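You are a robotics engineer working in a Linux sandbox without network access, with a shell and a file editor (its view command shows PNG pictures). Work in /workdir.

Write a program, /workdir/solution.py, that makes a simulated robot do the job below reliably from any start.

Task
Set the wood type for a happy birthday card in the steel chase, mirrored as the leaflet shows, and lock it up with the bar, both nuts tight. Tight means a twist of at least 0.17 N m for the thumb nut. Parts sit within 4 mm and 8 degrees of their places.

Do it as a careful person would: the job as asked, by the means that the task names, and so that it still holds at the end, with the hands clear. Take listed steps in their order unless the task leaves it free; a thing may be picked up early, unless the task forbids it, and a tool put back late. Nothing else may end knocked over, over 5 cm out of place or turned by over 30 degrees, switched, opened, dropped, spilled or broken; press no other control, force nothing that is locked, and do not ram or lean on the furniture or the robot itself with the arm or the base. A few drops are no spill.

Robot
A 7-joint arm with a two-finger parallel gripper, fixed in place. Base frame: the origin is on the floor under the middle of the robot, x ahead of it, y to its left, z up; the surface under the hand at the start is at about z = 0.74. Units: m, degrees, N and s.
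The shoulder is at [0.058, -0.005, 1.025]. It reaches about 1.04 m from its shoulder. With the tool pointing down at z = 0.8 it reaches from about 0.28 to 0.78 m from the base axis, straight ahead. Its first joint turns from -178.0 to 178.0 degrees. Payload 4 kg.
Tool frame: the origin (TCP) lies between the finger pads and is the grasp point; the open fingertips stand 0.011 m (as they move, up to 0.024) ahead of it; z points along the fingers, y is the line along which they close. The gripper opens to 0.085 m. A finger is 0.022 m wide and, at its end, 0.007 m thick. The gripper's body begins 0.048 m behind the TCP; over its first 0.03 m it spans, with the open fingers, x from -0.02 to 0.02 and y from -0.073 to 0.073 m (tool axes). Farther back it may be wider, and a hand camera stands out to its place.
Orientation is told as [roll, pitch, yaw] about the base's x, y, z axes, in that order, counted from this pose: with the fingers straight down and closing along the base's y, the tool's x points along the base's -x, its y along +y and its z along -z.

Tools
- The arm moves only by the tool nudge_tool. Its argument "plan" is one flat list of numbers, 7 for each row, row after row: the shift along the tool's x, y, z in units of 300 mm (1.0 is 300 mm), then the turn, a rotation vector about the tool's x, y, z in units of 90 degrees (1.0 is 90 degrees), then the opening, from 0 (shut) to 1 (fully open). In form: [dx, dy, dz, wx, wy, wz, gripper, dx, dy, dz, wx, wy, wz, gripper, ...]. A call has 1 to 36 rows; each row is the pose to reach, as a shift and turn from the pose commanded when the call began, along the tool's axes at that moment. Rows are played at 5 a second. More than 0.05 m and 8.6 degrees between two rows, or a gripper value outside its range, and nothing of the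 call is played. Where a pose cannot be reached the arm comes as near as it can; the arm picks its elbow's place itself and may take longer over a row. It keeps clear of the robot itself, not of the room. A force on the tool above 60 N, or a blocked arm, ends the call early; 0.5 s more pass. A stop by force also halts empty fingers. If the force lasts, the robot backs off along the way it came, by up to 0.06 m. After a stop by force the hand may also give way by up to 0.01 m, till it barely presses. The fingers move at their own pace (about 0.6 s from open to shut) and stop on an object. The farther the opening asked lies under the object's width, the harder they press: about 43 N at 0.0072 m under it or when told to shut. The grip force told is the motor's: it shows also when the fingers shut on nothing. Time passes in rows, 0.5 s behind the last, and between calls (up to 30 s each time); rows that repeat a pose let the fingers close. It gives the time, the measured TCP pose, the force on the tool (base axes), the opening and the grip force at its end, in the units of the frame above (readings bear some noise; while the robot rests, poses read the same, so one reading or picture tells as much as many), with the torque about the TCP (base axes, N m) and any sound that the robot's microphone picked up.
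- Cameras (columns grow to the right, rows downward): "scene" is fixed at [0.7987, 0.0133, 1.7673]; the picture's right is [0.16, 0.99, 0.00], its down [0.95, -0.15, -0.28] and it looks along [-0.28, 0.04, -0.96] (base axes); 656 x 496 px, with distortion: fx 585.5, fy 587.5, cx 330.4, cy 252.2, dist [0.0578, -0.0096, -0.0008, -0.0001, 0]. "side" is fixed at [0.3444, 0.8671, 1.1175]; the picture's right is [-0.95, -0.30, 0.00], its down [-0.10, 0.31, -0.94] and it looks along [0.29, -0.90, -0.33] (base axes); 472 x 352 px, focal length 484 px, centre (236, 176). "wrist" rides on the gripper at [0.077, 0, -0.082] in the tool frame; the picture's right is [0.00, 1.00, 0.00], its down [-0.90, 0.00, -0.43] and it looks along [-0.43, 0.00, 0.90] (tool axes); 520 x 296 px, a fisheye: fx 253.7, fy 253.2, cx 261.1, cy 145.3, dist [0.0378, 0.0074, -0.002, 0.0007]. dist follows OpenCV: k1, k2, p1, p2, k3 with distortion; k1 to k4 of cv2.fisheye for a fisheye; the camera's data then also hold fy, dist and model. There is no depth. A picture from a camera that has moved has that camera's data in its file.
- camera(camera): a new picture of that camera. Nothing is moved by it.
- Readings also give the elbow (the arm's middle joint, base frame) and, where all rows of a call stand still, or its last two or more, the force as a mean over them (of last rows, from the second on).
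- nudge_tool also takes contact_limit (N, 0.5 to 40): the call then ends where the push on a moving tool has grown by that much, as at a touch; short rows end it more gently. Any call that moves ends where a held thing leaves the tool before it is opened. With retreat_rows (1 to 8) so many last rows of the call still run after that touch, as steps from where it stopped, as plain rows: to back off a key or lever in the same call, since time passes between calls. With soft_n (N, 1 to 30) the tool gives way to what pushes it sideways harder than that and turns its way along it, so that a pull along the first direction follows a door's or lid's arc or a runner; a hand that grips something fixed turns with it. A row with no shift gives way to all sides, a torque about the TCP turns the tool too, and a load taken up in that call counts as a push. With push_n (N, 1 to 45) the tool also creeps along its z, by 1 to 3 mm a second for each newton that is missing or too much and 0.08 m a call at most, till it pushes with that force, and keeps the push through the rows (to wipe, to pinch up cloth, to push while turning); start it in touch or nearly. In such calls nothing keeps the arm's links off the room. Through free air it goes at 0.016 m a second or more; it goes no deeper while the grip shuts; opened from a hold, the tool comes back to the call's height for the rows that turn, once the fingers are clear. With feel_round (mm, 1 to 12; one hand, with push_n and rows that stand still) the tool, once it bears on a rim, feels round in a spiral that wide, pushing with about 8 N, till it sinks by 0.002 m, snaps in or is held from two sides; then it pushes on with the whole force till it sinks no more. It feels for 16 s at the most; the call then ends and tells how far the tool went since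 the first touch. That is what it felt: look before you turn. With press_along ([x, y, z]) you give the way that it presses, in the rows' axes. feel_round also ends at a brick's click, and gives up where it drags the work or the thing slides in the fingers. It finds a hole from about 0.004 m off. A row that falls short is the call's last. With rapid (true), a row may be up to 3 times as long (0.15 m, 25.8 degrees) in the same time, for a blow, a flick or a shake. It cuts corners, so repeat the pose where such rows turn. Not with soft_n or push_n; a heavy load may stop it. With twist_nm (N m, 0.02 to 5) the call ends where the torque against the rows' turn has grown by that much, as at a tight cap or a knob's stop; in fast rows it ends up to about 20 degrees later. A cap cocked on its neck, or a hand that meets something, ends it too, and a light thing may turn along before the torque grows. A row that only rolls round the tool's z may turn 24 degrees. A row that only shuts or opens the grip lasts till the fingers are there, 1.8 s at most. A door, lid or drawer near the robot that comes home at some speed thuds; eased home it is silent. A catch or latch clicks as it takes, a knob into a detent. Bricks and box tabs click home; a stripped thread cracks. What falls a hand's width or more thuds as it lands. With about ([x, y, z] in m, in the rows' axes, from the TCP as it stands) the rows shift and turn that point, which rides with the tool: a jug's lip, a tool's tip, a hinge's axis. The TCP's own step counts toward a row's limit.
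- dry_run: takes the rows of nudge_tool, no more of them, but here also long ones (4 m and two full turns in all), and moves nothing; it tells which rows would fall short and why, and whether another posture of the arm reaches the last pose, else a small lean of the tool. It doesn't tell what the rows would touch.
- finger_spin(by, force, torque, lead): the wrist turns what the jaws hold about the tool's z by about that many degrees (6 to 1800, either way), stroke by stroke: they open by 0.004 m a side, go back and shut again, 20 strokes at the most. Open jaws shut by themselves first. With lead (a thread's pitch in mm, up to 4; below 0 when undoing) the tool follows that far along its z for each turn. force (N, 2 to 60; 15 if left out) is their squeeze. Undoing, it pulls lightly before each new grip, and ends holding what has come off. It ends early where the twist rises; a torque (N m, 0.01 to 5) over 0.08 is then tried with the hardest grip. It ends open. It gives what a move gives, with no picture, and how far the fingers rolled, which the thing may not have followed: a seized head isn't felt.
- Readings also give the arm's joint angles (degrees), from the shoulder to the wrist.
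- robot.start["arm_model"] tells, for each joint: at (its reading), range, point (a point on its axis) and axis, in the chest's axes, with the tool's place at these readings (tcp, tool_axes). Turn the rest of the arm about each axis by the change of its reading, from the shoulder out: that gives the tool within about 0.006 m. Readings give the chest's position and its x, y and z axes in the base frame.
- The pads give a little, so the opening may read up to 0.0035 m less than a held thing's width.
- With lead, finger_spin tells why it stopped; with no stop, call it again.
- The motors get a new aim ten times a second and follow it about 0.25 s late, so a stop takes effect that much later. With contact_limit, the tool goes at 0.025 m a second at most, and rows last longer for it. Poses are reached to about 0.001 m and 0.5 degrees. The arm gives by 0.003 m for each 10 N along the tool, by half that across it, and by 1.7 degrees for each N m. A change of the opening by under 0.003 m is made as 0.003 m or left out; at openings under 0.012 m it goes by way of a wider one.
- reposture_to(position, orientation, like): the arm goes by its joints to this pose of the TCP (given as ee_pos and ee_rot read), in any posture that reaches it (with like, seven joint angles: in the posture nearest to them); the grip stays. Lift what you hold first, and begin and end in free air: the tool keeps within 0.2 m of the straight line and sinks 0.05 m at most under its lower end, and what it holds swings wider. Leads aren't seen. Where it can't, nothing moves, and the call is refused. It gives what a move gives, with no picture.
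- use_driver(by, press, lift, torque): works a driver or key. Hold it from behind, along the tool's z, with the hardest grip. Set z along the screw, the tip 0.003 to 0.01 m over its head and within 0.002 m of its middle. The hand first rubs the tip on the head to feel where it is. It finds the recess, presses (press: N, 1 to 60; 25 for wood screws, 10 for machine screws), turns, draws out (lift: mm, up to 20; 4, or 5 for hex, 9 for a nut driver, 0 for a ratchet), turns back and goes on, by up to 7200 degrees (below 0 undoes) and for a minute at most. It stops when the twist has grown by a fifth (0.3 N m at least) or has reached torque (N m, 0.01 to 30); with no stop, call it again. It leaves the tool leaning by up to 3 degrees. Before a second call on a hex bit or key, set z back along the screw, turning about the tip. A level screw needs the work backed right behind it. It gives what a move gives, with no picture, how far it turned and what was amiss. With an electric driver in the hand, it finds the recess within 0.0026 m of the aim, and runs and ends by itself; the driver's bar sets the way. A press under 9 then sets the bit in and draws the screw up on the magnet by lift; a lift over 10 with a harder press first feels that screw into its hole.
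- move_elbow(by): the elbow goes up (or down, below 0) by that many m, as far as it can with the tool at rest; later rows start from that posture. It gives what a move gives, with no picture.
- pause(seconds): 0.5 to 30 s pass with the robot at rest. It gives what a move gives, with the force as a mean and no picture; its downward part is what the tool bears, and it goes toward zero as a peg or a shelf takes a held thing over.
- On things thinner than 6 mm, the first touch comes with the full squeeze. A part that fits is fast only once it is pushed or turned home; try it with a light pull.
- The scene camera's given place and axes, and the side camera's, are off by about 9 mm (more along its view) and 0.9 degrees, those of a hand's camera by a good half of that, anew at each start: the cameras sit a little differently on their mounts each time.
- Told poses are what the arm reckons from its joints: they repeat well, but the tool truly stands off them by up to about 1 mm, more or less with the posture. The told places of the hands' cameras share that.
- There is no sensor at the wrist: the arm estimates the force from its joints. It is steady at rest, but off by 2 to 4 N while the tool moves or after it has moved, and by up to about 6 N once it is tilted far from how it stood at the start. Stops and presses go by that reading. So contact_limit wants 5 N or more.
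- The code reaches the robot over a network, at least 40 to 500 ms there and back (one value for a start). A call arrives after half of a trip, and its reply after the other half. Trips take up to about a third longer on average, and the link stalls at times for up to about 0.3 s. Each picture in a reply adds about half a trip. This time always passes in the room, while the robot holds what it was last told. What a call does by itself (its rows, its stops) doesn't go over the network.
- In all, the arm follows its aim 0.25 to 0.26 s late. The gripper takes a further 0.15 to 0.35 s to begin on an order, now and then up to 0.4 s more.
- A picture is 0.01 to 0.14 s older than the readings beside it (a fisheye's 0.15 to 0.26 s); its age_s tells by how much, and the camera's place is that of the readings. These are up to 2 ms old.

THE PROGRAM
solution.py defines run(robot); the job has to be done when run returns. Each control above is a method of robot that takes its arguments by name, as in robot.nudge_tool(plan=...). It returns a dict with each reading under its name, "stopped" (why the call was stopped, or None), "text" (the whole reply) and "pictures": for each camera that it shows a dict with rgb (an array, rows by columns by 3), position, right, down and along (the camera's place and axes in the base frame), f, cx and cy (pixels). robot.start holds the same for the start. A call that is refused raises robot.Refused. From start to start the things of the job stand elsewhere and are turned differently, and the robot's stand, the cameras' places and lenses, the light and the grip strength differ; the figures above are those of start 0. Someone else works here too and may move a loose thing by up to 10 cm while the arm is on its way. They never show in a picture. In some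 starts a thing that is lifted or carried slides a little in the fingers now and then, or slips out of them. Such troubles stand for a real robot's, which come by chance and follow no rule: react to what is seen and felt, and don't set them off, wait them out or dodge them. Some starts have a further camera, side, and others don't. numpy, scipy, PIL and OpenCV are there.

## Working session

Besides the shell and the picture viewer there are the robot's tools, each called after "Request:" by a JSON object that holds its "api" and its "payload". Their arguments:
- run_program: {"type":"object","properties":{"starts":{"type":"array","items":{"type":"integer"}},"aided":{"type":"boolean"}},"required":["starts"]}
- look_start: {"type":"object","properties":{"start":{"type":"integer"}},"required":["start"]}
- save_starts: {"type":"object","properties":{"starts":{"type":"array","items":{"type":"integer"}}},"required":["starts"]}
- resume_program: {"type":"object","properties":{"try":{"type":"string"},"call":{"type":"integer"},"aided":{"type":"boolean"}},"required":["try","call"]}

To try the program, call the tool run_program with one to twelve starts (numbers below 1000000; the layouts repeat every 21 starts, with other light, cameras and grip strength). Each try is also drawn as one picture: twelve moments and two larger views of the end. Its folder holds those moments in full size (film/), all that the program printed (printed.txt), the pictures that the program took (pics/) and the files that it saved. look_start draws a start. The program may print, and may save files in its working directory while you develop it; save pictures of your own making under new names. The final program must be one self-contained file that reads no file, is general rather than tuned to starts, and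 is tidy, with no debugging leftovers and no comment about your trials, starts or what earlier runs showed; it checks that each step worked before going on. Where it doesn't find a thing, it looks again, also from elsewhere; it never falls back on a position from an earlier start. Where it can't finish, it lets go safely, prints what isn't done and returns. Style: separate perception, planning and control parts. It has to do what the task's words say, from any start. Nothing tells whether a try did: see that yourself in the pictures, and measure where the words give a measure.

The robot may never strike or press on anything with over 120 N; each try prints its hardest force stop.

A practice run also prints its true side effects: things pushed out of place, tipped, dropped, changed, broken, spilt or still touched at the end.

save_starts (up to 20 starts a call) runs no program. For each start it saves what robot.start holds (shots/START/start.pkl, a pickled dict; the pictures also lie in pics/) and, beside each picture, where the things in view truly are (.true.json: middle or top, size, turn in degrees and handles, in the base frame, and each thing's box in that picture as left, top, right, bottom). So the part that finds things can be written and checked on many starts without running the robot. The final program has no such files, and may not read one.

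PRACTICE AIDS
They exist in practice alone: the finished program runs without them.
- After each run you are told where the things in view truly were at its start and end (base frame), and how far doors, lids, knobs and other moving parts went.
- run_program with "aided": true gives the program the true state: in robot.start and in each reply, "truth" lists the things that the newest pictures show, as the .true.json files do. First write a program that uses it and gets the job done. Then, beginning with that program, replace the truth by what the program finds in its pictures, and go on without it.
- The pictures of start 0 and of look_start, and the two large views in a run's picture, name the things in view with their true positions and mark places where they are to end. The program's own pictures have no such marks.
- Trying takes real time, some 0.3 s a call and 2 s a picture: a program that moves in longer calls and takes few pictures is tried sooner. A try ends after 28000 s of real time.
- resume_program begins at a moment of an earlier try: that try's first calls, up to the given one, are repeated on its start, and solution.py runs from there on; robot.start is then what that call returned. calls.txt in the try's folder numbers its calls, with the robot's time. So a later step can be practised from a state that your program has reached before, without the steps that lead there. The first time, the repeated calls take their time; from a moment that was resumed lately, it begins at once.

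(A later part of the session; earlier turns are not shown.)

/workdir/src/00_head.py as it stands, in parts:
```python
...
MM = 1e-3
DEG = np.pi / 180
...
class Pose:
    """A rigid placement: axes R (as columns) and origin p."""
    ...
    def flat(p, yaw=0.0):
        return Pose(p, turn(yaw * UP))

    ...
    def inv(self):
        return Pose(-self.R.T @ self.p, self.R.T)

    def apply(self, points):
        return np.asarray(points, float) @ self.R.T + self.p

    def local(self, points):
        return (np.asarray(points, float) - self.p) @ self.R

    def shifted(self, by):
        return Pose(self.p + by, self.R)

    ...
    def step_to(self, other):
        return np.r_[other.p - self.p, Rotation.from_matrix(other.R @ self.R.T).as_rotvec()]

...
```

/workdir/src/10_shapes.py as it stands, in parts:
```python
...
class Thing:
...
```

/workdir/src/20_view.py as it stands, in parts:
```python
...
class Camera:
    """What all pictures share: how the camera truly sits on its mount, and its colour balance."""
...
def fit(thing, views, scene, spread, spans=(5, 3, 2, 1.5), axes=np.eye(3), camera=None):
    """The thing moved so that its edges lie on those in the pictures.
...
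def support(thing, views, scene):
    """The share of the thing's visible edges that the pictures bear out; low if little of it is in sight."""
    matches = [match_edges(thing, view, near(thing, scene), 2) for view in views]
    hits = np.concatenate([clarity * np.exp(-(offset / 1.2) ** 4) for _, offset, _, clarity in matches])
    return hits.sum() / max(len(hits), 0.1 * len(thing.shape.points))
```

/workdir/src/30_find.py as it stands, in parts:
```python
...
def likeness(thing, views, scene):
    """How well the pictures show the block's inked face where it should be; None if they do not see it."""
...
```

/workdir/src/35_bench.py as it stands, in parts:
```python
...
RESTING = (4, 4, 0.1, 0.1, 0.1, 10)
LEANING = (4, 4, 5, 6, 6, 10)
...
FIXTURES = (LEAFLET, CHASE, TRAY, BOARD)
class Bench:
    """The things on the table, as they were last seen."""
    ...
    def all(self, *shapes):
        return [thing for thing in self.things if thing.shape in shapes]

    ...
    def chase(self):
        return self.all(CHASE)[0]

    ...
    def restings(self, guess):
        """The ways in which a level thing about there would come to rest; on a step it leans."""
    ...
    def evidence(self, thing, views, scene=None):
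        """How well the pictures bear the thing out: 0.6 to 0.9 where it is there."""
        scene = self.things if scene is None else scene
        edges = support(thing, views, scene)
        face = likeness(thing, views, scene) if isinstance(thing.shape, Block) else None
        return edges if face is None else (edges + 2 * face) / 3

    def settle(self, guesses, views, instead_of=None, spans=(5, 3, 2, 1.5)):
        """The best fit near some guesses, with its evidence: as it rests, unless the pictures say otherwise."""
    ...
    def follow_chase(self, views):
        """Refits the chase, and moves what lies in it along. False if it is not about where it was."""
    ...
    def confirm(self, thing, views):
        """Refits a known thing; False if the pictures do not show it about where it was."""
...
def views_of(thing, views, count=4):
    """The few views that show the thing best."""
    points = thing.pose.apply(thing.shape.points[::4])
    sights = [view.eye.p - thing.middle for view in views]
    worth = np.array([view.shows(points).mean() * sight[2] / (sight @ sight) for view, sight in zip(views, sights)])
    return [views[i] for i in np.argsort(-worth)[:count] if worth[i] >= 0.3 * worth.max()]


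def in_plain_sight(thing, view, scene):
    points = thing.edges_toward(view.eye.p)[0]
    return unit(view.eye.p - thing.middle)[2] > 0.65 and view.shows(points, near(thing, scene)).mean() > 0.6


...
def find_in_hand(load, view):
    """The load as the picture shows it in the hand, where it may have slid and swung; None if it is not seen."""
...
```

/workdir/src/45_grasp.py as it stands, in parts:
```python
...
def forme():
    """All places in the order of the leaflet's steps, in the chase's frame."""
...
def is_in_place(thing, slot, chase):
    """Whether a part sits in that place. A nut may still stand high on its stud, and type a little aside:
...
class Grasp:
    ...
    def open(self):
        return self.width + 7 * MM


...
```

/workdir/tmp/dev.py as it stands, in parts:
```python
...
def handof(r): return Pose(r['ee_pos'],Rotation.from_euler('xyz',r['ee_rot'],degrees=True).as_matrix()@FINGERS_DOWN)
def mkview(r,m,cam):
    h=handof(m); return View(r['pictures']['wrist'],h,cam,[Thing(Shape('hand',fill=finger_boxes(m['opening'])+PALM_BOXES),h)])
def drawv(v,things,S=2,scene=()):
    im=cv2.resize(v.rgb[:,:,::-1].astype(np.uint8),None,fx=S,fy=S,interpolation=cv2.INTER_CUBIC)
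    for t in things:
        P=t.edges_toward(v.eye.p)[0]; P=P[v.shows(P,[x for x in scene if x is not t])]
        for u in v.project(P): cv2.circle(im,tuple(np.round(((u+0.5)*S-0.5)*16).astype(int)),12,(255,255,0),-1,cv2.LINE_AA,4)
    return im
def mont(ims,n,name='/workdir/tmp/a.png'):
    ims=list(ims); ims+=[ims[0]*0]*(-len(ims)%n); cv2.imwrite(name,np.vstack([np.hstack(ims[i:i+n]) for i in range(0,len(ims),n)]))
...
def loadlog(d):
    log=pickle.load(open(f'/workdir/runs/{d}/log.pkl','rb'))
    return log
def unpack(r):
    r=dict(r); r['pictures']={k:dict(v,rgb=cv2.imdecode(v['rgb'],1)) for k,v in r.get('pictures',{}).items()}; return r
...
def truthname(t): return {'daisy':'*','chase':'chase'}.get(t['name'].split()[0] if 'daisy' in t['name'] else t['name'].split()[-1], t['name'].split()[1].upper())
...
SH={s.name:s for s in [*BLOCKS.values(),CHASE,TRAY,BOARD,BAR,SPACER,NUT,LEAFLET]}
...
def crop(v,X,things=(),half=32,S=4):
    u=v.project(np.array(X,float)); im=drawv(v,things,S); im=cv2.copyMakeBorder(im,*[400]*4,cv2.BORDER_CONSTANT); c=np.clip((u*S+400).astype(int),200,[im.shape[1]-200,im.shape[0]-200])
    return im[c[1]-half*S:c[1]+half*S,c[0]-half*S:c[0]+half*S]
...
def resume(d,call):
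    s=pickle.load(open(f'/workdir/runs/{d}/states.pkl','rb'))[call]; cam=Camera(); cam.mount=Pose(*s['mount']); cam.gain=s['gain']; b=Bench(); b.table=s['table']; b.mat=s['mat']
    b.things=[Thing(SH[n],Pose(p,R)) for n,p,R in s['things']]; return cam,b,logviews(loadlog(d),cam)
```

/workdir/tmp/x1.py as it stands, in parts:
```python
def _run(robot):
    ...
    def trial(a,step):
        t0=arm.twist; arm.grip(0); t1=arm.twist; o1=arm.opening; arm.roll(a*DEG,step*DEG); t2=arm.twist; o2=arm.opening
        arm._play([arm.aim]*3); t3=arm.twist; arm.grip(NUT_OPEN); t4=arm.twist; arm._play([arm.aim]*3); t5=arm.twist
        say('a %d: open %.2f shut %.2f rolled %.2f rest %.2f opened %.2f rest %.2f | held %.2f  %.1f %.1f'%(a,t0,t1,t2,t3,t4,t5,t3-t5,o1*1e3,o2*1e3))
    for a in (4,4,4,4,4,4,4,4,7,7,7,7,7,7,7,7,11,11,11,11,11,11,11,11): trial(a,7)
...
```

```bash
cd /workdir; grep -n -B3 -A14 'TROUBLE #140' runs/024_start72/trace.txt | cut -c1-170; grep -n -A22 -m1 'A in the bottom' runs/024_start72/trace.txt | cut -c1-170; grep -c . runs/024_start72/trace.txt; grep -n 'STOP\|recovery' runs/024_start72/trace.txt | cut -c1-150 | head
```

```text
50-   confirm A True 0.79 moved -0.6 0.5 -0.0 -0.0 0.0 -1.2 
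51-   #139 picked at 599.4 -359.5 756.8 side 0 slant 0 w 34.0 open 34.0 grasp 2.0 0.0 36.3 tilt 0 j -42.5 61.6 -22.6 53.7 21.2 68.0 126.8
52-   #140 move STOP stopped in row 4: the held thing left the too at 181.1 -155.0 42.3 -0.0 -0.2 -23.6 F -1.6 -1.4 1.5
53:  !! TROUBLE #140 stopped in row 4: the held thing left the tool; the commanded pose is now the measured one
54-  recover #140 
55-   review dropped []
56-   suspects A [(5, '617.5 -332.0 753.2'), (1, '696.5 -136.0 755.0')]
57-   missing ['A']
58-== #168 t319 A in the top row
59-   confirm A True 0.77 moved -0.5 0.0 -0.0 -0.0 0.0 0.3 
60-   #173 picked at 649.7 224.8 756.7 side 0 slant 0 w 34.0 open 34.0 grasp 2.0 0.0 36.3 tilt 0 j 15.1 57.7 -13.1 60.2 12.6 63.4 60.3
61-   in hand: ('-0.2 0.1 2.5 -0.1 -1.2 0.3', '0.63')
62-   chase True 0.91 -0.5 0.1 -0.1 0.0 -0.0 -0.1
63-   #177 move  at 8.4 1.5 12.8 0.3 0.2 0.0 F -1.1 -0.2 2.6
64-   #178 move  at 1.3 0.1 4.1 0.3 0.2 -0.1 F 0.6 -1.6 2.1
65-   #179 move  at 0.6 -0.1 4.3 0.3 0.1 -0.1 F 0.6 -1.3 2.4
66-   confirm A True 0.66 moved 0.6 -0.1 0.0 -0.0 -0.0 1.2 slot 0.5 0.3 0.0 -0.0 -0.0 1.2
67-== #182 t344 H in the top row
94:== #225 t417 A in the bottom row
95-   chase True 0.89 0.1 0.2 -0.1 0.0 0.0 0.0
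96-   review dropped []
97-   suspects A []
98-   review dropped []
99-   suspects A [(1, '556.5 150.3 761.8'), (1, '556.5 203.5 761.8'), (1, '556.5 225.8 761.8')]
100-   chase True 0.85 -0.1 -0.1 0.1 -0.0 -0.0 0.0
101-   review dropped []
102-   suspects A [(1, '704.7 -70.5 764.9'), (3, '708.1 -154.9 763.1'), (1, '535.5 11.3 758.9')]
103-   review dropped []
104-   suspects A [(1, '700.4 8.0 756.6'), (1, '559.5 247.2 754.4'), (1, '771.6 179.9 736.9')]
105-   review dropped []
106-   suspects A [(5, '560.9 -282.5 762.8')]
107-   review dropped []
108-   suspects A []
109-   review dropped []
110-   suspects A [(1, '617.8 -330.7 755.9')]
111-   confirm T False 0.48 moved 0.0 0.0 0.0 0.0 0.0 0.0 
112-   review dropped ['T']
113-   suspects T [(5, '709.5 224.4 756.7'), (1, '749.5 222.4 762.2')]
114-   adopt [('T', 0, '0', '710.1 224.7 756.8')] ['0.79']
115-   review dropped []
116-   suspects A [(1, '755.9 -161.8 756.9'), (1, '848.2 -192.6 738.4')]
541
52:   #140 move STOP stopped in row 4: the held thing left the too at 181.1 -155.0 42.3 -0.0 -0.2 -23.6 F -1.6 -1.4 1.5
192:   #862 move STOP out of reach at 651.0 -598.8 1024.6 F 0.1 -1.7 -1.6
252:   #1247 move STOP out of reach at 565.7 -579.7 987.4 F -0.9 -1.2 -1.0
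483:   #2925 move STOP out of reach at 564.4 -579.7 988.2 F -2.8 0.0 1.3
```

View /workdir/runs/024_start72/film.png

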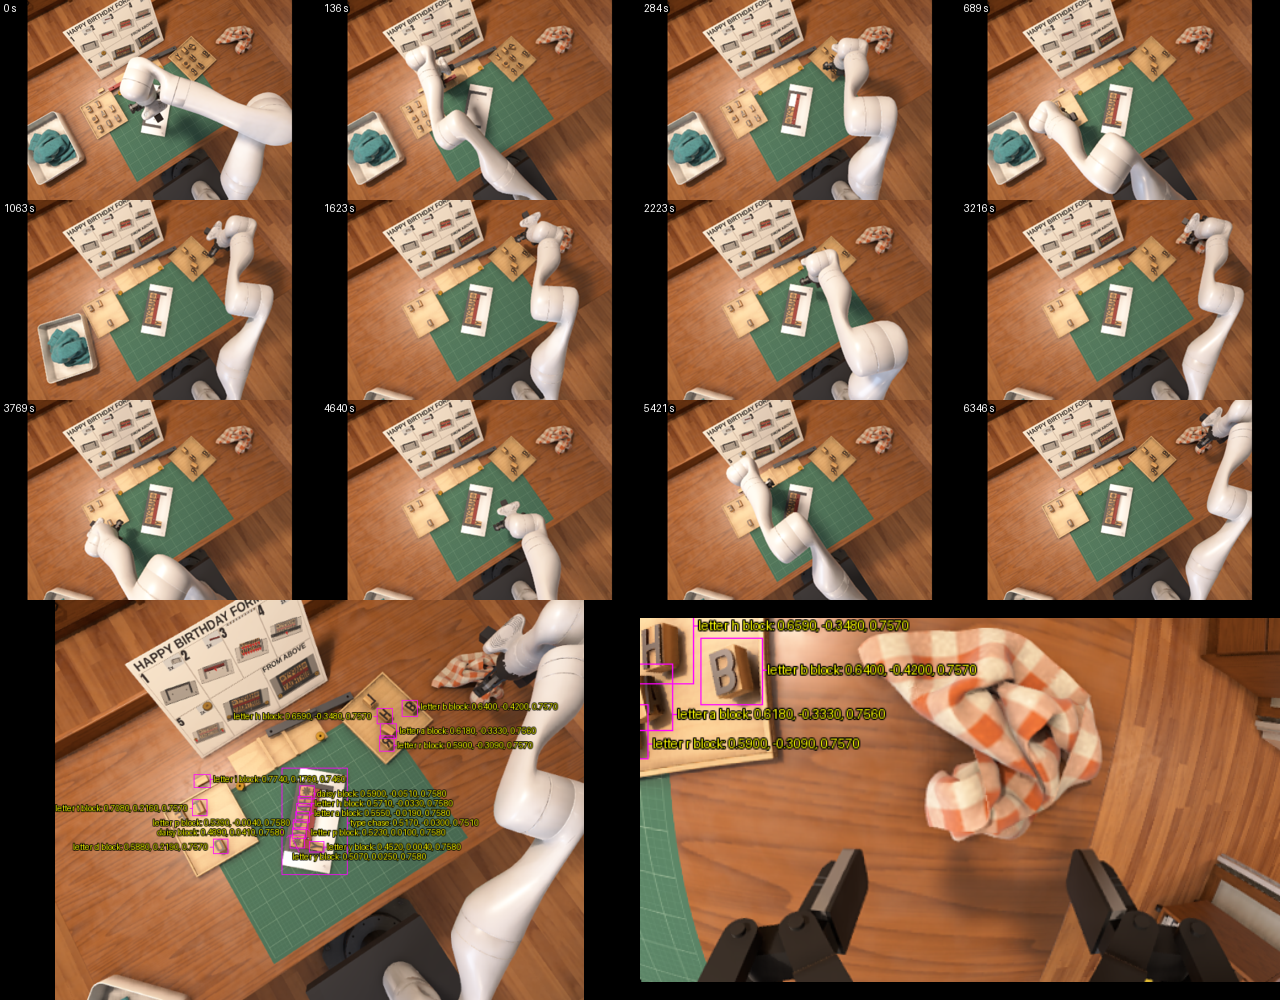

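```bash
cd /workdir && cat > tmp/g3.py <<'E'
exec(open('/workdir/tmp/dev.py').read())
cam,b,V=resume('024_start72',168)
V=[v for v in V if 140<v.call<168]
print([v.call for v in V]); print([t for t in V[4].truth if 'letter a' in t['name']])
X=np.array([0.618,-0.333,0.756])
around=V[3:8]
sus=Thing(SH['A'],Pose.flat([0.6175,-0.332,0.745],-138*DEG)@SH['A'].rests[5])
res=[]
for si,rest in enumerate(SH['A'].rests):
  for k in range(4):
    g=Thing(SH['A'],Pose.flat([0.6175,-0.332,b.table],-138*DEG+k*90*DEG)@rest)
    e,t=b.settle(b.restings(g),around,spans=(4,2.5,1.5))
    res.append((e,si,k,support(t,around,b.things),likeness(t,around,b.things),t))
res.sort(key=lambda r:-r[0])
for r in res[:6]: print('%.2f'%r[0],r[1:5],r[5].middle*1e3,r[5].heading/DEG,r[5].slant/DEG)
mont([crop(v,X,[],40,4) for v in around]+[crop(v,X,[res[0][5]],40,4) for v in around],5)
E
python tmp/g3.py
```

```text
[144, 146, 148, 150, 152, 154, 156, 158, 160, 162, 164, 166]
[{'name': 'letter a block', 'centre': [0.65, 0.225, 0.757], 'size': [0.022, 0.034, 0.023], 'yaw': -92.0, 'tilt': 0, 'foot_top_z': [0.745, 0.768]}, {'name': 'letter a block', 'centre': [0.618, -0.333, 0.756], 'size': [0.022, 0.034, 0.023], 'yaw': -138.0, 'tilt': 90, 'foot_top_z': [0.745, 0.766]}]
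0.51 (5, 3, np.float64(0.5123572377671635), None) [ 617.77 -332.9   754.4 ] 112.979911287662 4.697168189658558
0.51 (5, 1, np.float64(0.5117215408386836), None) [ 617.77 -332.9   754.4 ] -67.00338225639693 4.721119456227096
0.48 (1, 1, np.float64(0.6938737283542136), np.float64(0.3673754036426544)) [ 618.26 -333.63  755.56] -67.10323200083674 0.42811144569872533
0.46 (2, 1, np.float64(0.6544043076636283), np.float64(0.3632596433162689)) [ 617.17 -331.12  755.54] -67.30588615784711 0.8657741163126726
0.39 (2, 3, np.float64(0.6398020064340738), np.float64(0.2658381164073944)) [ 618.27 -333.73  755.51] 112.78969974477488 0.2624202650433079
0.34 (1, 3, np.float64(0.3703682974466177), np.float64(0.3301767110824585)) [ 617.63 -331.74  755.84] 118.43888613677828 0.021079341931967407
```

View /workdir/tmp/a.png

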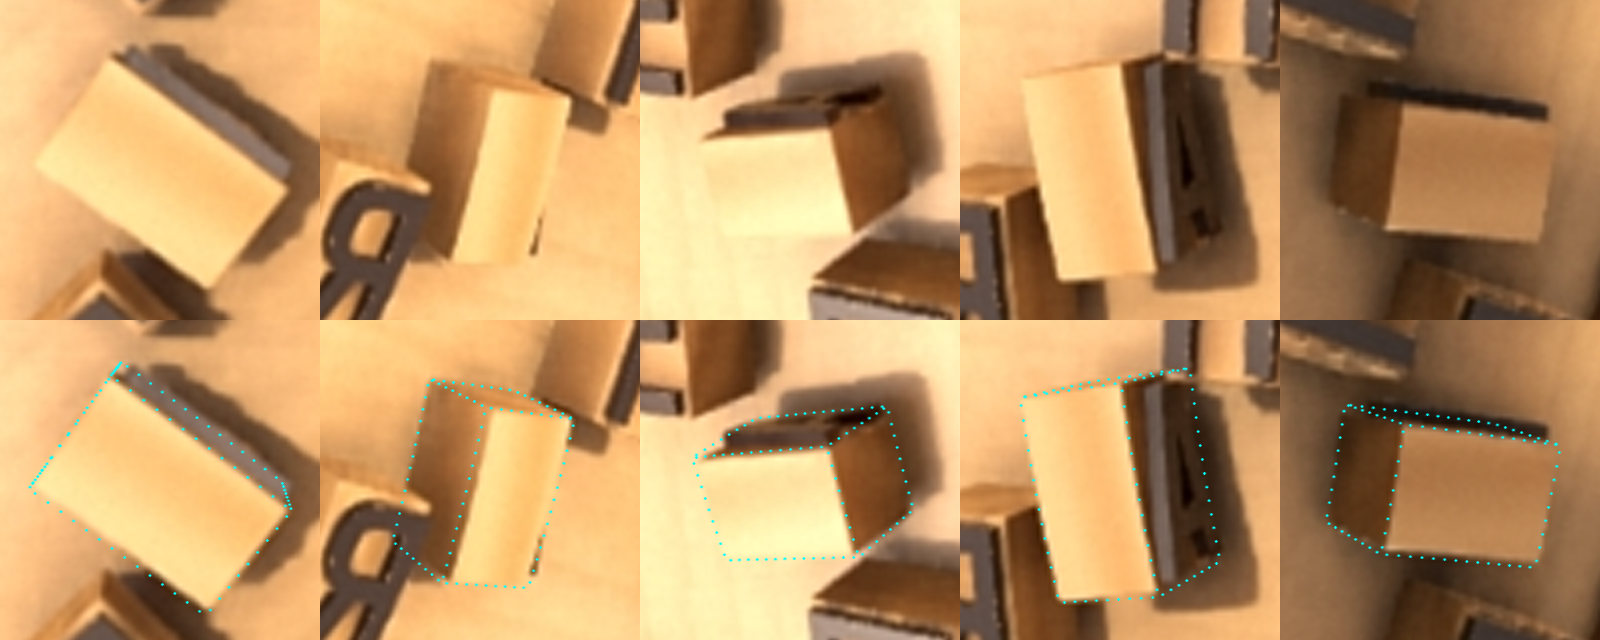

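```bash
cd /workdir && f() { grep -n -B$3 -A$4 -m1 "TROUBLE #$2" runs/024_start$1/trace.txt | cut -c1-175; echo; }; f 74 338 3 42 | grep -v 'chase True'; 
```

```text
143-   adopt [('I', 0, '0', '546.8 -206.4 751.8')] ['0.63']
144-== #336 t729 I in the bottom row
145-   confirm I False -0.00 moved 0.0 0.0 0.0 0.0 0.0 0.0 
146:  !! TROUBLE #338 it is not where it was
147-  recover #338 
148-   review dropped []
149-   suspects I [(1, '558.4 -250.3 743.9'), (1, '558.1 -99.2 743.4'), (1, '558.3 -197.8 743.3')]
150-   missing ['I']
151-== #345 t743 I in the bottom row
152-   review dropped []
153-   suspects I [(1, '571.1 -90.8 757.6'), (5, '555.3 -204.4 762.8')]
154-   review dropped []
155-   adopt [('I', 0, '0', '566.8 -268.5 762.8')] ['0.63']
156-== #377 t808 I in the bottom row
157-   confirm I False -0.15 moved 0.0 0.0 0.0 0.0 0.0 0.0 
158-  !! TROUBLE #379 it is not where it was
159-  recover #379 
160-   review dropped []
161-   suspects I [(1, '567.1 -256.5 757.1')]
162-   missing ['I']
163-== #396 t848 I in the bottom row
164-   review dropped []
165-   suspects I [(1, '558.1 -133.7 744.0'), (1, '731.7 -250.7 758.2'), (1, '568.4 -255.9 750.3')]
166-   review dropped []
167-   suspects I []
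168-   review dropped []
169-   suspects I [(1, '741.1 -99.5 744.5'), (1, '747.6 -18.1 745.8'), (3, '705.4 59.5 767.4')]
170-   review dropped []
171-   suspects I [(1, '752.4 -15.3 737.5'), (5, '780.6 40.0 749.9'), (1, '744.0 46.6 762.8')]
172-   review dropped []
173-   suspects I [(1, '559.9 -249.0 747.8')]
174-   review dropped []
175-   suspects I [(1, '559.9 -99.0 746.0')]
177-   review dropped []
178-   suspects I [(1, '702.1 196.0 751.5'), (5, '606.0 194.2 767.4'), (5, '749.7 214.9 757.7')]
179-   review dropped []
180-   suspects I [(5, '787.7 -17.0 735.8'), (5, '784.1 76.7 741.8'), (0, '783.6 113.7 744.7')]
182-   review dropped []
183-   suspects I [(5, '442.1 111.0 753.0')]
184-   review dropped []
185-   suspects I [(1, '641.4 256.4 746.7'), (5, '597.6 192.9 754.7'), (1, '704.8 146.1 744.2')]
186-   review dropped []
187-   suspects I [(5, '783.1 146.6 743.6'), (5, '711.5 419.0 756.3'), (5, '788.6 216.2 744.9')]
188-   review dropped []
```

```bash
cd /workdir && f() { grep -B$3 -A$4 -m1 "TROUBLE #$2" runs/024_start$1/trace.txt | cut -c1-165; echo; }; f 21 210 16 6; f 23 441 24 8 | grep -v 'chase True'; f 71 238 9 22| grep -v 'chase True'; f 81 319 2 22
```

```text
   #187 picked at 716.1 -293.7 756.0 side 0 slant 0 w 34.0 open 29.6 grasp 3.3 0.0 37.0 tilt 7 j -21.5 65.5 9.5 41.4 -10.0 66.6 9.1
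   #188 move STOP stopped in row 1: the held thing left the too at 386.8 161.2 24.8 0.0 0.0 70.7 F 0.6 0.2 0.5
  !! TROUBLE #188 stopped in row 1: the held thing left the tool; the commanded pose is now the measured one
  recover #188 
   review dropped []
   adopt [('A', 0, '0', '716.3 -293.4 755.9')] ['0.78']
   missing []
== #196 t328 A in the bottom row
   confirm A True 0.74 moved -0.2 -0.1 -0.0 -0.0 0.0 0.3 
   #201 picked at 716.2 -293.5 755.9 side 0 slant 0 w 34.0 open 33.9 grasp 3.3 0.0 37.0 tilt 7 j -21.9 65.6 8.6 40.9 -9.2 67.1 8.8
   in hand: ('-11.5 -0.1 -2.5 -0.0 -27.4 0.7', '0.64')
   chase True 0.80 0.3 -0.1 -0.0 0.0 0.0 0.0
   #205 move  at 7.6 -1.1 12.8 -0.0 0.1 -0.3 F 0.2 0.6 -0.2
   #206 move  at 0.7 0.6 3.6 -0.0 0.1 -0.3 F 0.2 -0.9 -0.1
   #207 move  at 0.6 -0.5 3.9 -0.0 0.1 -0.3 F -0.3 0.0 0.1
   confirm A False 0.17 moved 0.0 0.0 0.0 0.0 0.0 0.0 slot 0.0 0.0 0.0 0.0 0.0 0.0
  !! TROUBLE #210 it does not sit in its place
  recover #210 
   chase True 0.82 0.1 -0.3 0.0 0.0 0.0 -0.0
   review dropped []
   adopt [('A', 0, '0', '554.5 78.9 757.0')] ['0.75']
   missing []
== #217 t357 A in the bottom row

   in hand: ('-0.1 0.1 -0.0 0.1 1.3 -0.0', '0.72')
   #420 move  at 0.1 -0.1 12.6 0.1 -0.0 -0.1 F 0.6 1.2 0.9
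   #421 move STOP stopped in row 5: the force on the tool chang at 0.8 0.1 9.1 0.1 -0.0 -0.1 F 0.9 0.5 1.4
   in hand: ('0.1 -0.0 -0.1 0.0 0.3 -0.0', '0.70')
   #424 move  at -0.8 -0.1 12.5 -0.2 -0.1 0.0 F 1.1 -0.3 1.0
   #425 move STOP stopped in row 5: the force on the tool chang at -1.0 0.4 9.1 -0.2 -0.1 0.0 F -0.4 -0.8 0.1
   in hand: ('0.2 0.0 -0.2 0.0 0.3 -0.0', '0.74')
   #428 move  at 2.0 -0.1 12.7 0.1 -0.1 -0.1 F 1.6 -0.8 0.8
   #429 move STOP stopped in row 5: the force on the tool chang at 2.1 -0.4 9.4 0.1 -0.1 -0.1 F 0.8 -0.8 0.7
   in hand: ('0.2 -0.1 -0.2 0.0 0.4 -0.0', '0.69')
   #432 move  at -0.6 -0.7 12.4 0.2 0.4 -0.2 F 1.8 -1.0 -0.6
   #433 move STOP stopped in row 4: the force on the tool chang at -0.5 -0.9 8.8 0.1 0.4 -0.2 F 1.6 0.3 1.2
   in hand: ('0.1 0.0 -0.1 0.0 -0.1 -0.0', '0.72')
   #436 move  at -1.5 0.3 13.8 -0.1 0.0 0.5 F 0.1 -0.6 -0.4
   #437 move STOP stopped in row 5: the force on the tool chang at -1.6 -0.2 9.6 -0.1 0.0 0.5 F 1.1 -1.0 0.8
   in hand: ('0.0 0.0 -0.0 0.0 0.1 -0.0', '0.72')
   #440 move  at -0.2 1.2 13.0 -0.1 -0.5 -0.0 F 0.8 0.3 1.5
   #441 move STOP stopped in row 5: the force on the tool chang at 0.1 1.2 9.4 0.0 0.0 -0.1 F -0.1 -0.0 1.5
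  !! TROUBLE #441 it does not go down
  recover #441 
   review dropped []
   missing []
== #453 t788 the right nut
   confirm nut True 0.70 moved -0.0 -0.2 0.0 -0.0 -0.0 0.8 
   #458 picked at 434.5 -255.9 744.5 side 0 slant 9 w 24.0 open 24.4 grasp 0.0 0.0 29.1 tilt 0 j -60.4 52.0 -52.2 105.2 61.2 56.5 33.7
   in hand: ('-0.2 0.2 0.1 -0.0 3.5 0.0', '0.67')

== #224 t376 T in the bottom row
   confirm T True 0.78 moved -0.4 -0.3 -0.0 -0.0 0.0 -0.4 
   #229 picked at 710.1 275.6 756.8 side 0 slant 0 w 34.0 open 34.0 grasp 2.0 0.0 36.3 tilt 0 j 20.7 70.6 -8.8 29.8 8.3 79.8 61.7
   in hand: ('-0.4 0.1 0.7 0.1 1.2 -0.4', '0.68')
   #233 move  at 8.1 -1.3 13.4 -0.1 0.2 -0.1 F 0.2 -1.1 0.2
   #234 move  at 1.5 0.2 3.9 -0.2 0.1 -0.1 F 2.3 -1.8 -1.4
   #235 move  at 1.2 -0.5 4.3 -0.0 0.1 -0.1 F 3.3 -0.2 -1.6
   confirm T False 0.02 moved 0.0 0.0 0.0 0.0 0.0 0.0 slot 0.0 0.0 -0.0 0.0 0.0 0.0
  !! TROUBLE #238 it does not sit in its place
  recover #238 
   review dropped []
   adopt [('T', 0, '0', '525.8 -6.7 757.9')] ['0.81']
   missing []
== #245 t408 H in the top row
   confirm * True 0.65 moved -0.0 0.1 -0.0 0.0 0.0 -0.3 slot 27.0 0.8 -0.0 -0.0 0.0 -0.1
   #250 picked at 585.8 -48.8 758.0 side 0 slant 0 w 34.0 open 34.0 grasp 0.0 0.0 40.0 tilt 0 j -12.6 45.1 -12.3 87.4 11.8 48.7 94.1
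   in hand: ('-0.8 -0.1 0.6 -0.1 -0.9 -0.1', '0.62')
   confirm * True 0.71 moved 0.7 0.2 -0.0 0.0 0.0 0.1 
== #256 t431 H in the top row
   confirm H True 0.59 moved 0.6 0.6 -0.0 0.0 0.0 0.7 slot 4.3 1.5 1.1 1.5 -10.0 0.7
   #261 picked at 582.7 -24.2 758.9 side 0 slant 10 w 34.0 open 34.0 grasp 3.6 0.0 39.9 tilt 7 j -8.2 43.3 -11.8 91.1 15.5 45.2 87.7
   in hand: ('3.2 -0.3 0.9 0.4 9.5 -0.3', '0.68')
   #266 move  at 1.0 -0.2 4.3 -0.2 -0.2 0.1 F 1.9 1.8 1.2
   #267 move  at 0.9 -0.1 4.2 -0.3 -0.1 0.1 F 1.6 0.8 0.7
   confirm H True 0.71 moved -0.3 -0.8 -0.0 -0.0 0.0 -0.6 slot 0.7 -0.4 -0.0 -0.0 -0.0 -0.6
== #270 t454 * in the top row
   confirm * True 0.74 moved 0.2 -0.0 -0.0 0.0 0.0 -0.0 
   #275 picked at 480.9 255.2 751.9 side 0 slant 0 w 34.0 open 34.0 grasp 0.0 0.0 36.3 tilt 0 j 48.8 44.0 28.4 96.6 -27.2 46.2 -66.8
   in hand: ('-0.7 0.0 1.0 0.2 1.2 -0.1', '0.59')

   #318 picked at 582.5 -165.0 751.1 side 0 slant 0 w 24.0 open 24.8 grasp 0.0 0.0 29.1 tilt 0 j -30.0 49.7 -22.2 82.8 21.5 51.5 91.1
   #319 move STOP stopped in row 19: the held thing left the to at -1.0 44.0 36.5 0.3 0.0 -37.1 F 1.8 -1.2 -0.6
  !! TROUBLE #319 stopped in row 19: the held thing left the tool; the commanded pose is now the measured one
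  recover #319 
   chase True 0.78 0.6 -0.1 -0.0 0.0 0.0 -0.1
   review dropped []
   adopt [('nut', 0, '32', '675.6 -190.4 750.6')] ['1.86']
   missing []
== #327 t552 the spacer
  !! TROUBLE #327 something is in the way
  recover #327 
   chase True 0.84 -0.2 -0.2 -0.0 -0.0 0.0 0.1
   review dropped []
   missing []
== #334 t574 the spacer
  !! TROUBLE #334 something is in the way
  recover #334 
   chase True 0.80 0.1 -0.0 -0.0 -0.0 0.0 0.0
   review dropped []
   missing []
== #341 t595 the spacer
  !! TROUBLE #341 something is in the way
  recover #341 afresh
   adopt [('leaflet', 0, '0', '368.8 22.8 863.1')] ['1.63', '1.44', '1.22', '1.04', '0.99']
   adopt [('chase', 0, '0', '707.8 -56.2 751.1')] ['1.50', '0.85', '0.75', '0.73', '0.67']
```

```bash
cd /workdir && cat > tmp/g4.py <<'E'
exec(open('/workdir/tmp/dev.py').read())
def sl(b,t,slot): 
    s=slot.pose.inv()@b.chase.pose.inv()@t.pose
    if abs(s.yaw)>np.pi/2: s=s@Pose.flat((0,0,0),np.pi)
    return Pose().step_to(s)/np.repeat([MM,DEG],3)
ims=[]
for d,c0,lo,hi,si in [('024_start71',224,238,245,6),('024_start81',313,319,327,0)]:
    S=pickle.load(open(f'runs/{d}/states.pkl','rb')); c0=max(k for k in S if k<=c0)
    cam,b,V=resume(d,c0); V=[v for v in V if lo<v.call<hi]; b.follow_chase(V)
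    slots=forme()
    for i,slot in enumerate(slots):
        t=next((t for t in b.all(slot.shape) if is_in_place(t,slot,b.chase)),None)
        if t is None: continue
        vs=[v for v in views_of(t,V) if in_plain_sight(t,v,b.things)]
        if not vs: print(slot.name,'no clear views'); continue
        sc=[x for x in b.things if x is not t]
        r=fit(t,vs,sc,RESTING); f=fit(r,vs,sc,LEANING)
        print(slot.name,len(vs),'prior %.2f'%b.evidence(t,vs,sc),sl(b,t,slot)[[0,1,5]],'rest %.2f'%b.evidence(r,vs,sc),sl(b,r,slot)[[0,1,5]],'free %.2f'%b.evidence(f,vs,sc),sl(b,f,slot))
        if i==si: ims+=[crop(v,t.middle,[r],50,3) for v in V]
mont(ims,3)
E
python tmp/g4.py
```

```text
the spacer no clear views
* in the top row 1 prior 0.76 [-0. -0.  0.] rest 0.77 [-0.12  0.72 -0.74] free 0.77 [ 0.39  0.59 -0.24 -0.71 -1.4  -0.98]
Y in the top row 1 prior 0.77 [-0. -0.  0.] rest 0.78 [0.11 0.85 0.16] free 0.78 [ 0.45 -0.    0.93 -1.29 -1.73 -0.41]
P in the top row 2 prior 0.76 [-0. -0.  0.] rest 0.79 [0.47 0.74 1.38] free 0.81 [ 1.42  1.59 -1.35  1.68 -1.95  0.93]
P in the top row 2 prior 0.75 [-0. -0.  0.] rest 0.80 [0.27 0.83 0.47] free 0.81 [ 2.42  1.15 -0.95  0.26 -4.82 -0.24]
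A in the top row 1 prior 0.83 [ 0. -0.  0.] rest 0.84 [0.28 0.52 0.73] free 0.89 [ 3.24  1.33 -2.73  1.7  -5.7   0.31]
H in the top row 1 prior 0.75 [ 0. -0.  0.] rest 0.66 [2.25 0.59 0.14] free 0.82 [ 3.52  0.84  3.16  1.55 -9.12  0.21]
* in the top row 2 prior 0.71 [ 2.35  1.05 -0.41] rest 0.73 [2.11 0.91 0.25] free 0.74 [ 2.42  1.03 -0.78 -0.04  0.29  0.13]
Y in the bottom row 1 prior 0.84 [-0. -0. -0.] rest 0.83 [-0.04 -0.15 -1.57] free 0.84 [ 0.97  0.83  1.97  4.94 -2.84 -0.18]
A in the bottom row 1 prior 0.78 [-0. -0. -0.] rest 0.82 [ 0.35 -0.67 -1.38] free 0.88 [ 2.16  0.58 -3.78  2.5  -2.41 -0.36]
D in the bottom row 2 prior 0.68 [-0.  0. -0.] rest 0.81 [ 0.62 -0.92 -0.54] free 0.84 [ 1.31 -1.87 -1.75 -2.06 -1.15 -0.34]
H in the bottom row 2 prior 0.66 [1.4  0.25 0.55] rest 0.65 [ 1.6  -0.63  4.16] free 0.75 [  8.64  -0.55  -0.3    0.95 -19.37   0.44]
the spacer 1 prior 0.77 [ 0.38 -0.05  0.03] rest 0.84 [-1.04 -0.25  0.02] free 0.86 [-4.09 -1.22  4.15 -5.25  1.11 -0.06]
* in the top row 2 prior 0.78 [0.39 0.69 0.25] rest 0.79 [0.16 0.51 0.28] free 0.80 [ 1.13  0.41 -0.57 -0.57 -1.77 -0.24]
Y in the top row 2 prior 0.77 [ 0.41  0.5  -0.57] rest 0.79 [ 0.16  0.28 -0.05] free 0.81 [ 0.76  0.43 -0.12  0.23 -1.58 -0.27]
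P in the top row 1 prior 0.72 [0.26 0.55 0.25] rest 0.72 [0.18 0.53 0.59] free 0.73 [-0.65  0.28  2.04 -0.7  -2.12 -0.53]
P in the top row 1 prior 0.68 [0.44 0.49 0.11] rest 0.68 [0.22 0.57 1.89] free 0.68 [-1.68  0.16  2.33 -1.14 -0.1   0.93]
A in the top row 1 prior 0.65 [ 0.33  1.01 -0.14] rest 0.68 [0.17 1.15 0.32] free 0.61 [-3.8  -0.71  3.18 -4.93  4.84 -0.24]
H in the top row no clear views
* in the top row 1 prior 0.67 [0.67 0.71 0.28] rest 0.65 [1.07 0.8  0.1 ] free 0.68 [ 1.72  0.76 -1.51  0.54  2.63 -0.1 ]
Y in the bottom row 2 prior 0.70 [ 0.33 -1.85  0.2 ] rest 0.81 [ 0.18 -0.16  0.02] free 0.82 [ 1.2  -0.51 -1.33 -0.39 -1.02 -0.04]
A in the bottom row 2 prior 0.74 [ 0.27 -1.2  -0.68] rest 0.80 [ 0.1  -0.29 -0.38] free 0.81 [ 0.4  -0.64 -0.72 -1.06  0.31 -0.78]
D in the bottom row 1 prior 0.59 [ 0.36 -1.47  0.59] rest 0.76 [ 0.2  -0.1   0.55] free 0.74 [ 0.6  -0.    1.41 -0.6  -3.24  0.74]
H in the bottom row 1 prior 0.62 [ 0.   -1.41 -0.26] rest 0.76 [ 0.06 -0.12 -0.43] free 0.76 [-0.2  -0.43  0.14 -1.04  0.49 -0.8 ]
T in the bottom row no clear views
R in the bottom row 1 prior 0.77 [ 0.08 -0.99  0.78] rest 0.83 [-0.11 -0.18 -0.52] free 0.78 [ 0.45 -0.23  0.87 -0.68 -2.45 -0.43]
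I in the bottom row no clear views
B in the bottom row 1 prior 0.72 [ 0.79 -0.06  0.89] rest 0.73 [0.37 0.16 1.27] free 0.74 [ 1.37  0.72 -0.81  1.62 -0.45  2.86]
the bar 2 prior 0.73 [-0.74 -0.79 -0.01] rest 0.78 [-1.62 -0.18  0.03] free 0.77 [-1.83  0.02 -0.17  1.4  -0.14  0.07]
```

View /workdir/tmp/a.png

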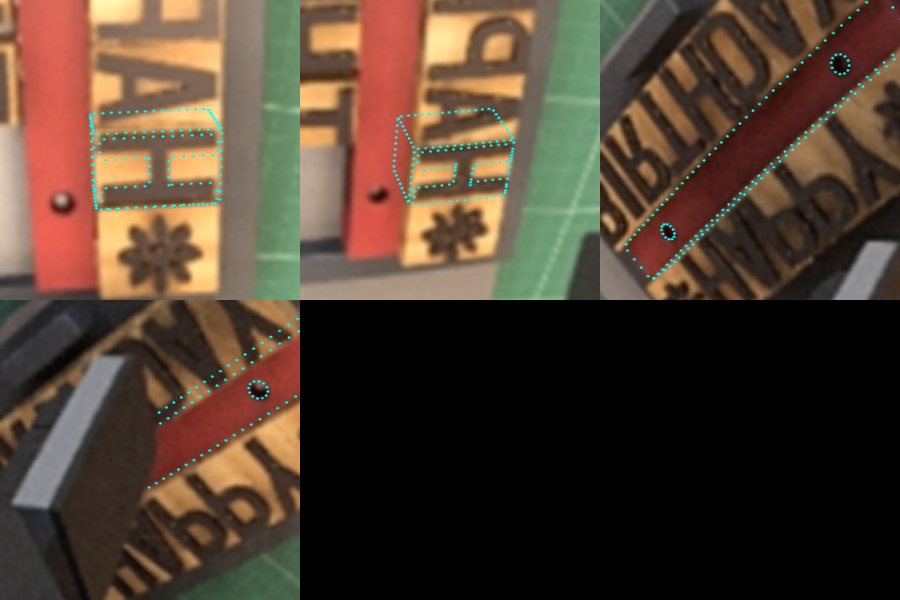

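```bash
cd /workdir && head -12 runs/024_start74/trace.txt | cut -c1-200; sed -n 135,144p runs/024_start74/trace.txt | cut -c1-160; grep -n -B3 -A3 "adopt \[('I', [1-5]" runs/024_start74/trace.txt | cut -c1-160 | head -20; cat > tmp/g5.py <<'E'
exec(open('/workdir/tmp/dev.py').read())
cam,b,V=resume('024_start21',196)
ims=[]
for v in V:
    if v.call in (198,203,210): ims.append(drawv(v,[],2)[150:,200:840])
print([v.call for v in V if 195<v.call<215])
mont(ims,3)
E
python tmp/g5.py
```

```text
   review dropped []
   suspects I [(1, '641.2 256.4 746.6'), (1, '737.4 -250.6 744.2'), (5, '782.8 44.2 741.2')]
known leaflet chase tray tray board bar spacer nut nut E D A T H P Y P R * L H B * Y A | missing ['I'] table 740.2
== #64 t150 the spacer
   confirm spacer True 0.81 moved -0.2 -0.1 -0.0 0.0 0.0 -0.1 
   #70 picked at 714.8 100.0 761.5 side 0 slant 0 w 18.0 open 18.1 grasp 0.0 0.0 29.6 tilt 0 j 17.1 62.2 23.5 50.4 -21.8 71.0 -88.0
   in hand: ('0.7 0.2 0.7 -0.0 0.9 -0.1', '0.77')
   chase True 0.87 -0.6 -0.1 0.1 -0.0 -0.0 -0.0
   #73 move  at 0.4 0.3 13.1 0.2 -0.3 0.3 F 0.0 0.2 1.2
   #74 move  at 0.6 0.1 0.3 0.2 -0.3 0.3 F -0.4 -0.0 0.5
   confirm spacer True 0.81 moved -0.0 0.4 -0.0 -0.0 0.0 0.2 slot 0.1 0.4 -0.0 -0.0 0.0 0.2
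== #77 t180 * in the top row
   suspects I [(2, '432.0 164.4 751.0')]
   review dropped []
   suspects I [(1, '641.5 256.5 746.7'), (5, '725.7 289.5 762.8'), (1, '559.1 299.5 744.6')]
   review dropped []
   suspects I [(2, '432.6 162.4 752.1'), (1, '556.3 300.9 761.7')]
   review dropped []
   suspects I [(1, '712.0 56.4 744.2'), (1, '558.4 -99.4 744.1'), (1, '735.1 -99.2 757.6')]
   review dropped []
   adopt [('I', 0, '0', '546.8 -206.4 751.8')] ['0.63']
== #336 t729 I in the bottom row
214-   adopt [('L', 0, '0', '710.2 -174.8 756.6')] ['0.80']
215-   adopt [('B', 0, '0', '574.7 -224.4 755.9')] ['0.79']
216-   suspects I [(1, '641.3 256.5 746.5'), (1, '557.2 -251.6 739.2'), (5, '782.7 86.4 741.2')]
217:   adopt [('I', 2, '0', '641.6 253.3 746.5')] ['0.56']
218-known leaflet chase spacer * Y P P A H * Y A D H T R tray tray board bar nut nut E L B I | missing [] table 740.1
219-   missing []
220-== #627 t1382 I in the bottom row
[196, 198, 203, 210, 213]
```

View /workdir/tmp/a.png

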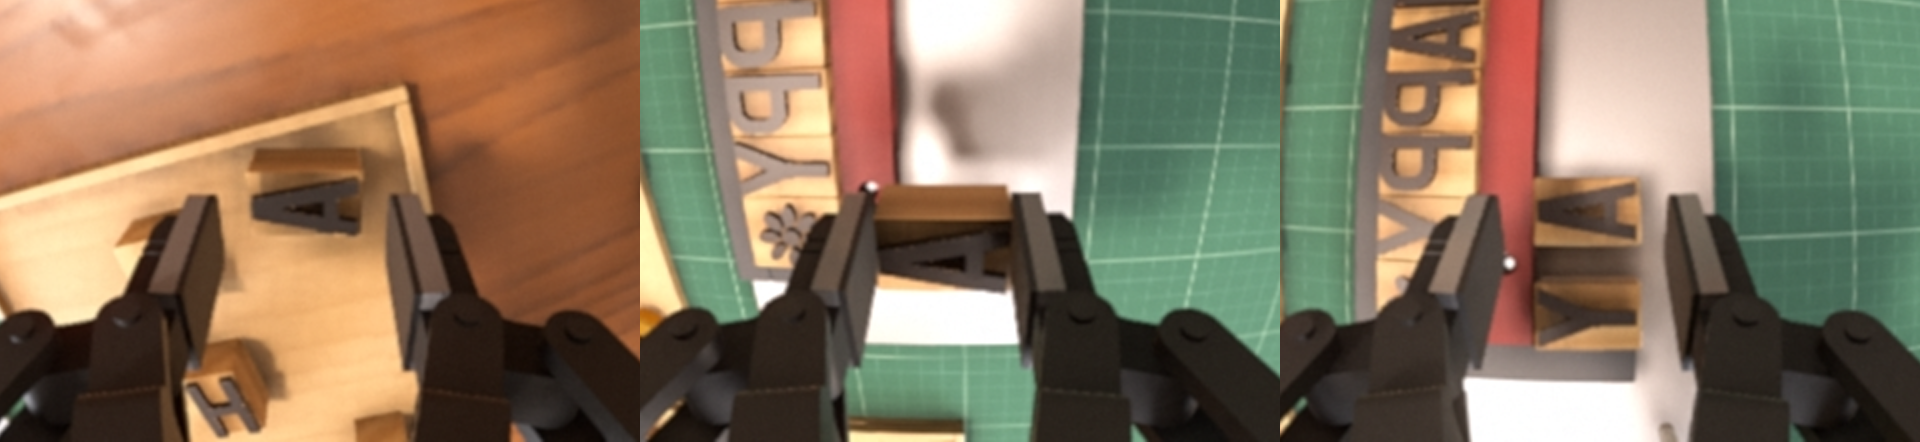

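```bash
cd /workdir && cat > tmp/mk_inhand.py <<'E'
exec(open('/workdir/tmp/dev.py').read())
import os
D=[]
def tpose(t):
    sh=SH[truthname(t)]; return Thing(sh,Pose.flat(np.array(t['centre'])-[0,0,0.01165],t['yaw']*DEG))
for d in sorted(os.listdir('runs')):
    if not d.startswith(('021','024')): continue
    S=pickle.load(open(f'runs/{d}/states.pkl','rb')); log=loadlog(d); keys=sorted(S)
    for c0,c1 in zip(keys,keys[1:]):
        cams=[i for i in range(c0+1,min(c1+1,len(log))) if log[i][0]=='camera']
        if len(cams)<2 or cams[1]-cams[0]!=5 or log[cams[1]-1][2].get('opening',0)<0.012: continue
        s=S[c0]; cam=Camera(); cam.mount=Pose(*s['mount']); cam.gain=s['gain']
        v0,v1=[mkview(unpack(log[i][2]),log[i-1][2],cam) for i in cams[:2]]
        hand=handof(log[cams[0]+2][2])
        b=Bench(); b.table=s['table']; b.things=[Thing(SH[n],Pose(p,R)) for n,p,R in s['things']]
        part=min([t for t in b.things if t.shape not in FIXTURES],key=lambda t:np.linalg.norm(t.middle-hand.apply([0,0,0.025])))
        if not b.confirm(part,[v0]): continue
        held=hand.inv()@part.pose; load=Thing(part.shape,held.shifted([0,-held.apply(part.shape.middle)[1],0]))
        tr=None
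        if isinstance(part.shape,Block):
            T=[t for t in log[cams[1]][2].get('truth',[]) if 'block' in t['name'] and np.linalg.norm(np.array(t['centre'])-v1.hand.apply(load.middle))<0.02]
            T0=[t for t in log[cams[0]][2].get('truth',[]) if 'block' in t['name'] and np.linalg.norm(np.array(t['centre'])-part.middle)<0.008]
            if T and T0: tr=(v1.hand.local(T[0]['centre'])-hand.local(T0[0]['centre']),T[0]['tilt'],T0[0]['tilt'])
        D.append(dict(d=d,call=cams[1],shape=part.shape.name,load=(load.pose.p,load.pose.R),pic=log[cams[1]][2],m=log[cams[1]-1][2],mount=s['mount'],gain=s['gain'],tr=tr))
pickle.dump(D,open('tmp/inhand.pkl','wb')); print(len(D))
E
python tmp/mk_inhand.py; cat > tmp/t_inhand.py <<'E'
exec(open('/workdir/tmp/dev.py').read())
D=pickle.load(open('tmp/inhand.pkl','rb')); E=[];sup=[]
for x in D:
    cam=Camera(); cam.mount=Pose(*x['mount']); cam.gain=x['gain']; v=mkview(unpack(x['pic']),x['m'],cam); load=Thing(SH[x['shape']],Pose(*x['load']))
    t=find_in_hand(load,v)
    if t is None: print(x['d'],x['call'],x['shape'],'NONE',x['tr']); continue
    dm=(t.middle-load.middle)/MM; pitch=load.pose.step_to(t.pose)[4]/DEG; su=support(Thing(t.shape,v.hand@t.pose),[v],[]); sup.append(su)
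    tr=x['tr']; e=dm-tr[0]/MM if tr else np.zeros(3); E.append(e)
    if abs(e).max()>1.7 or abs(pitch)>5 or (tr and abs(tr[0]).max()>2*MM) or abs(dm).max()>2: print(x['d'],x['call'],x['shape'],'fit',dm.round(1),'%.0f'%pitch,'%.2f'%su,'true',(tr[0]/MM).round(1) if tr else None,tr and tr[1:])
print(np.std(E,0),np.percentile(sup,[0,5,25,50]))
E
python tmp/t_inhand.py
```

```text
198
021_start11 98 Y fit [-0.6  0.   0.5] 2 0.84 true [-0.2  1.9  0.1] (1, 0)
021_start11 112 P fit [-0.5 -0.   0.5] 1 0.62 true [-0.3  2.2  1. ] (1, 0)
021_start11 154 H fit [ 0.  -0.3  0.1] -0 0.77 true [0.3 1.8 0.6] (0, 0)
021_start11 227 D fit [ 7.3 -0.2  3.2] 36 0.68 true [1.2 1.  0.3] (2, 0)
021_start11 369 nut fit [-0.2 -0.   0.4] 6 0.85 true None None
021_start9 197 A fit [-0.8  0.   1. ] 0 0.74 true [ 1.  -0.7  0.4] (1, 0)
021_start9 268 I fit [-1.4  0.1  2.2] -9 0.68 true [-0.2 -0.8 -0.3] (90, 90)
021_start9 279 I fit [-1.  -0.1  1.3] 0 0.86 true [-0.1  0.5 -1. ] (0, 90)
021_start9 290 I fit [-1.3 -0.   0.8] 0 0.73 true [ 0.4 -2.1 -0.3] (1, 0)
024_start21 146 H fit [0.7 0.8 1. ] 2 0.51 true [-0.8 -0.5  2.4] (1, 0)
024_start21 203 A fit [-6.3 -0.1 -0.6] -27 0.64 true [-0.5  0.7  0.3] (0, 0)
024_start54 89 Y fit [ 1.3  0.5 -0.7] 4 0.65 true [ 0.5 -2.1 -0.3] (1, 0)
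024_start71 89 Y fit [-0.1 -0.1  2.1] -0 0.65 true [ 0.1 -1.   2.9] (0, 0)
024_start71 117 P fit [-1.1  0.   0.9] 1 0.65 true [ 0.7 -0.7  0.2] (0, 0)
024_start71 160 * fit [-1.  -0.   1.6] 0 0.64 true [0.7 0.5 0.3] (0, 0)
024_start71 174 Y fit [-0.6 -0.1  3.2] -1 0.62 true [-0.1 -1.8  3.2] (0, 0)
024_start71 231 T fit [-0.6  0.1  0.7] 1 0.68 true [ 1.6 -0.2  0.6] (0, 0)
024_start71 263 H fit [ 1.3 -0.2  0.9] 10 0.68 true [-0.6  0.3 -0.1] (10, 0)
024_start71 277 * fit [-1.  0.  1.] 1 0.59 true [ 0.2 -1.8 -0.2] (1, 0)
024_start72 98 Y fit [-1.4  0.1  1.5] 0 0.73 true [0.4 0.4 0.3] (0, 0)
024_start72 127 P fit [0.1 0.2 2.5] -3 0.60 true [-0.2  0.6  3.2] (1, 0)
024_start72 175 A fit [-0.   0.1  2.5] -1 0.63 true [-0.2  0.1  2.3] (0, 0)
024_start74 646 I fit [-3.2 -0.1  4.7] 3 0.62 true [-0.  -0.2 -0.1] (0, 0)
024_start81 115 P fit [0.2 0.  2.4] -1 0.76 true [0.7 0.9 3.5] (0, 0)
[0.89 0.71 0.63] [0.44 0.54 0.66 0.72]
```

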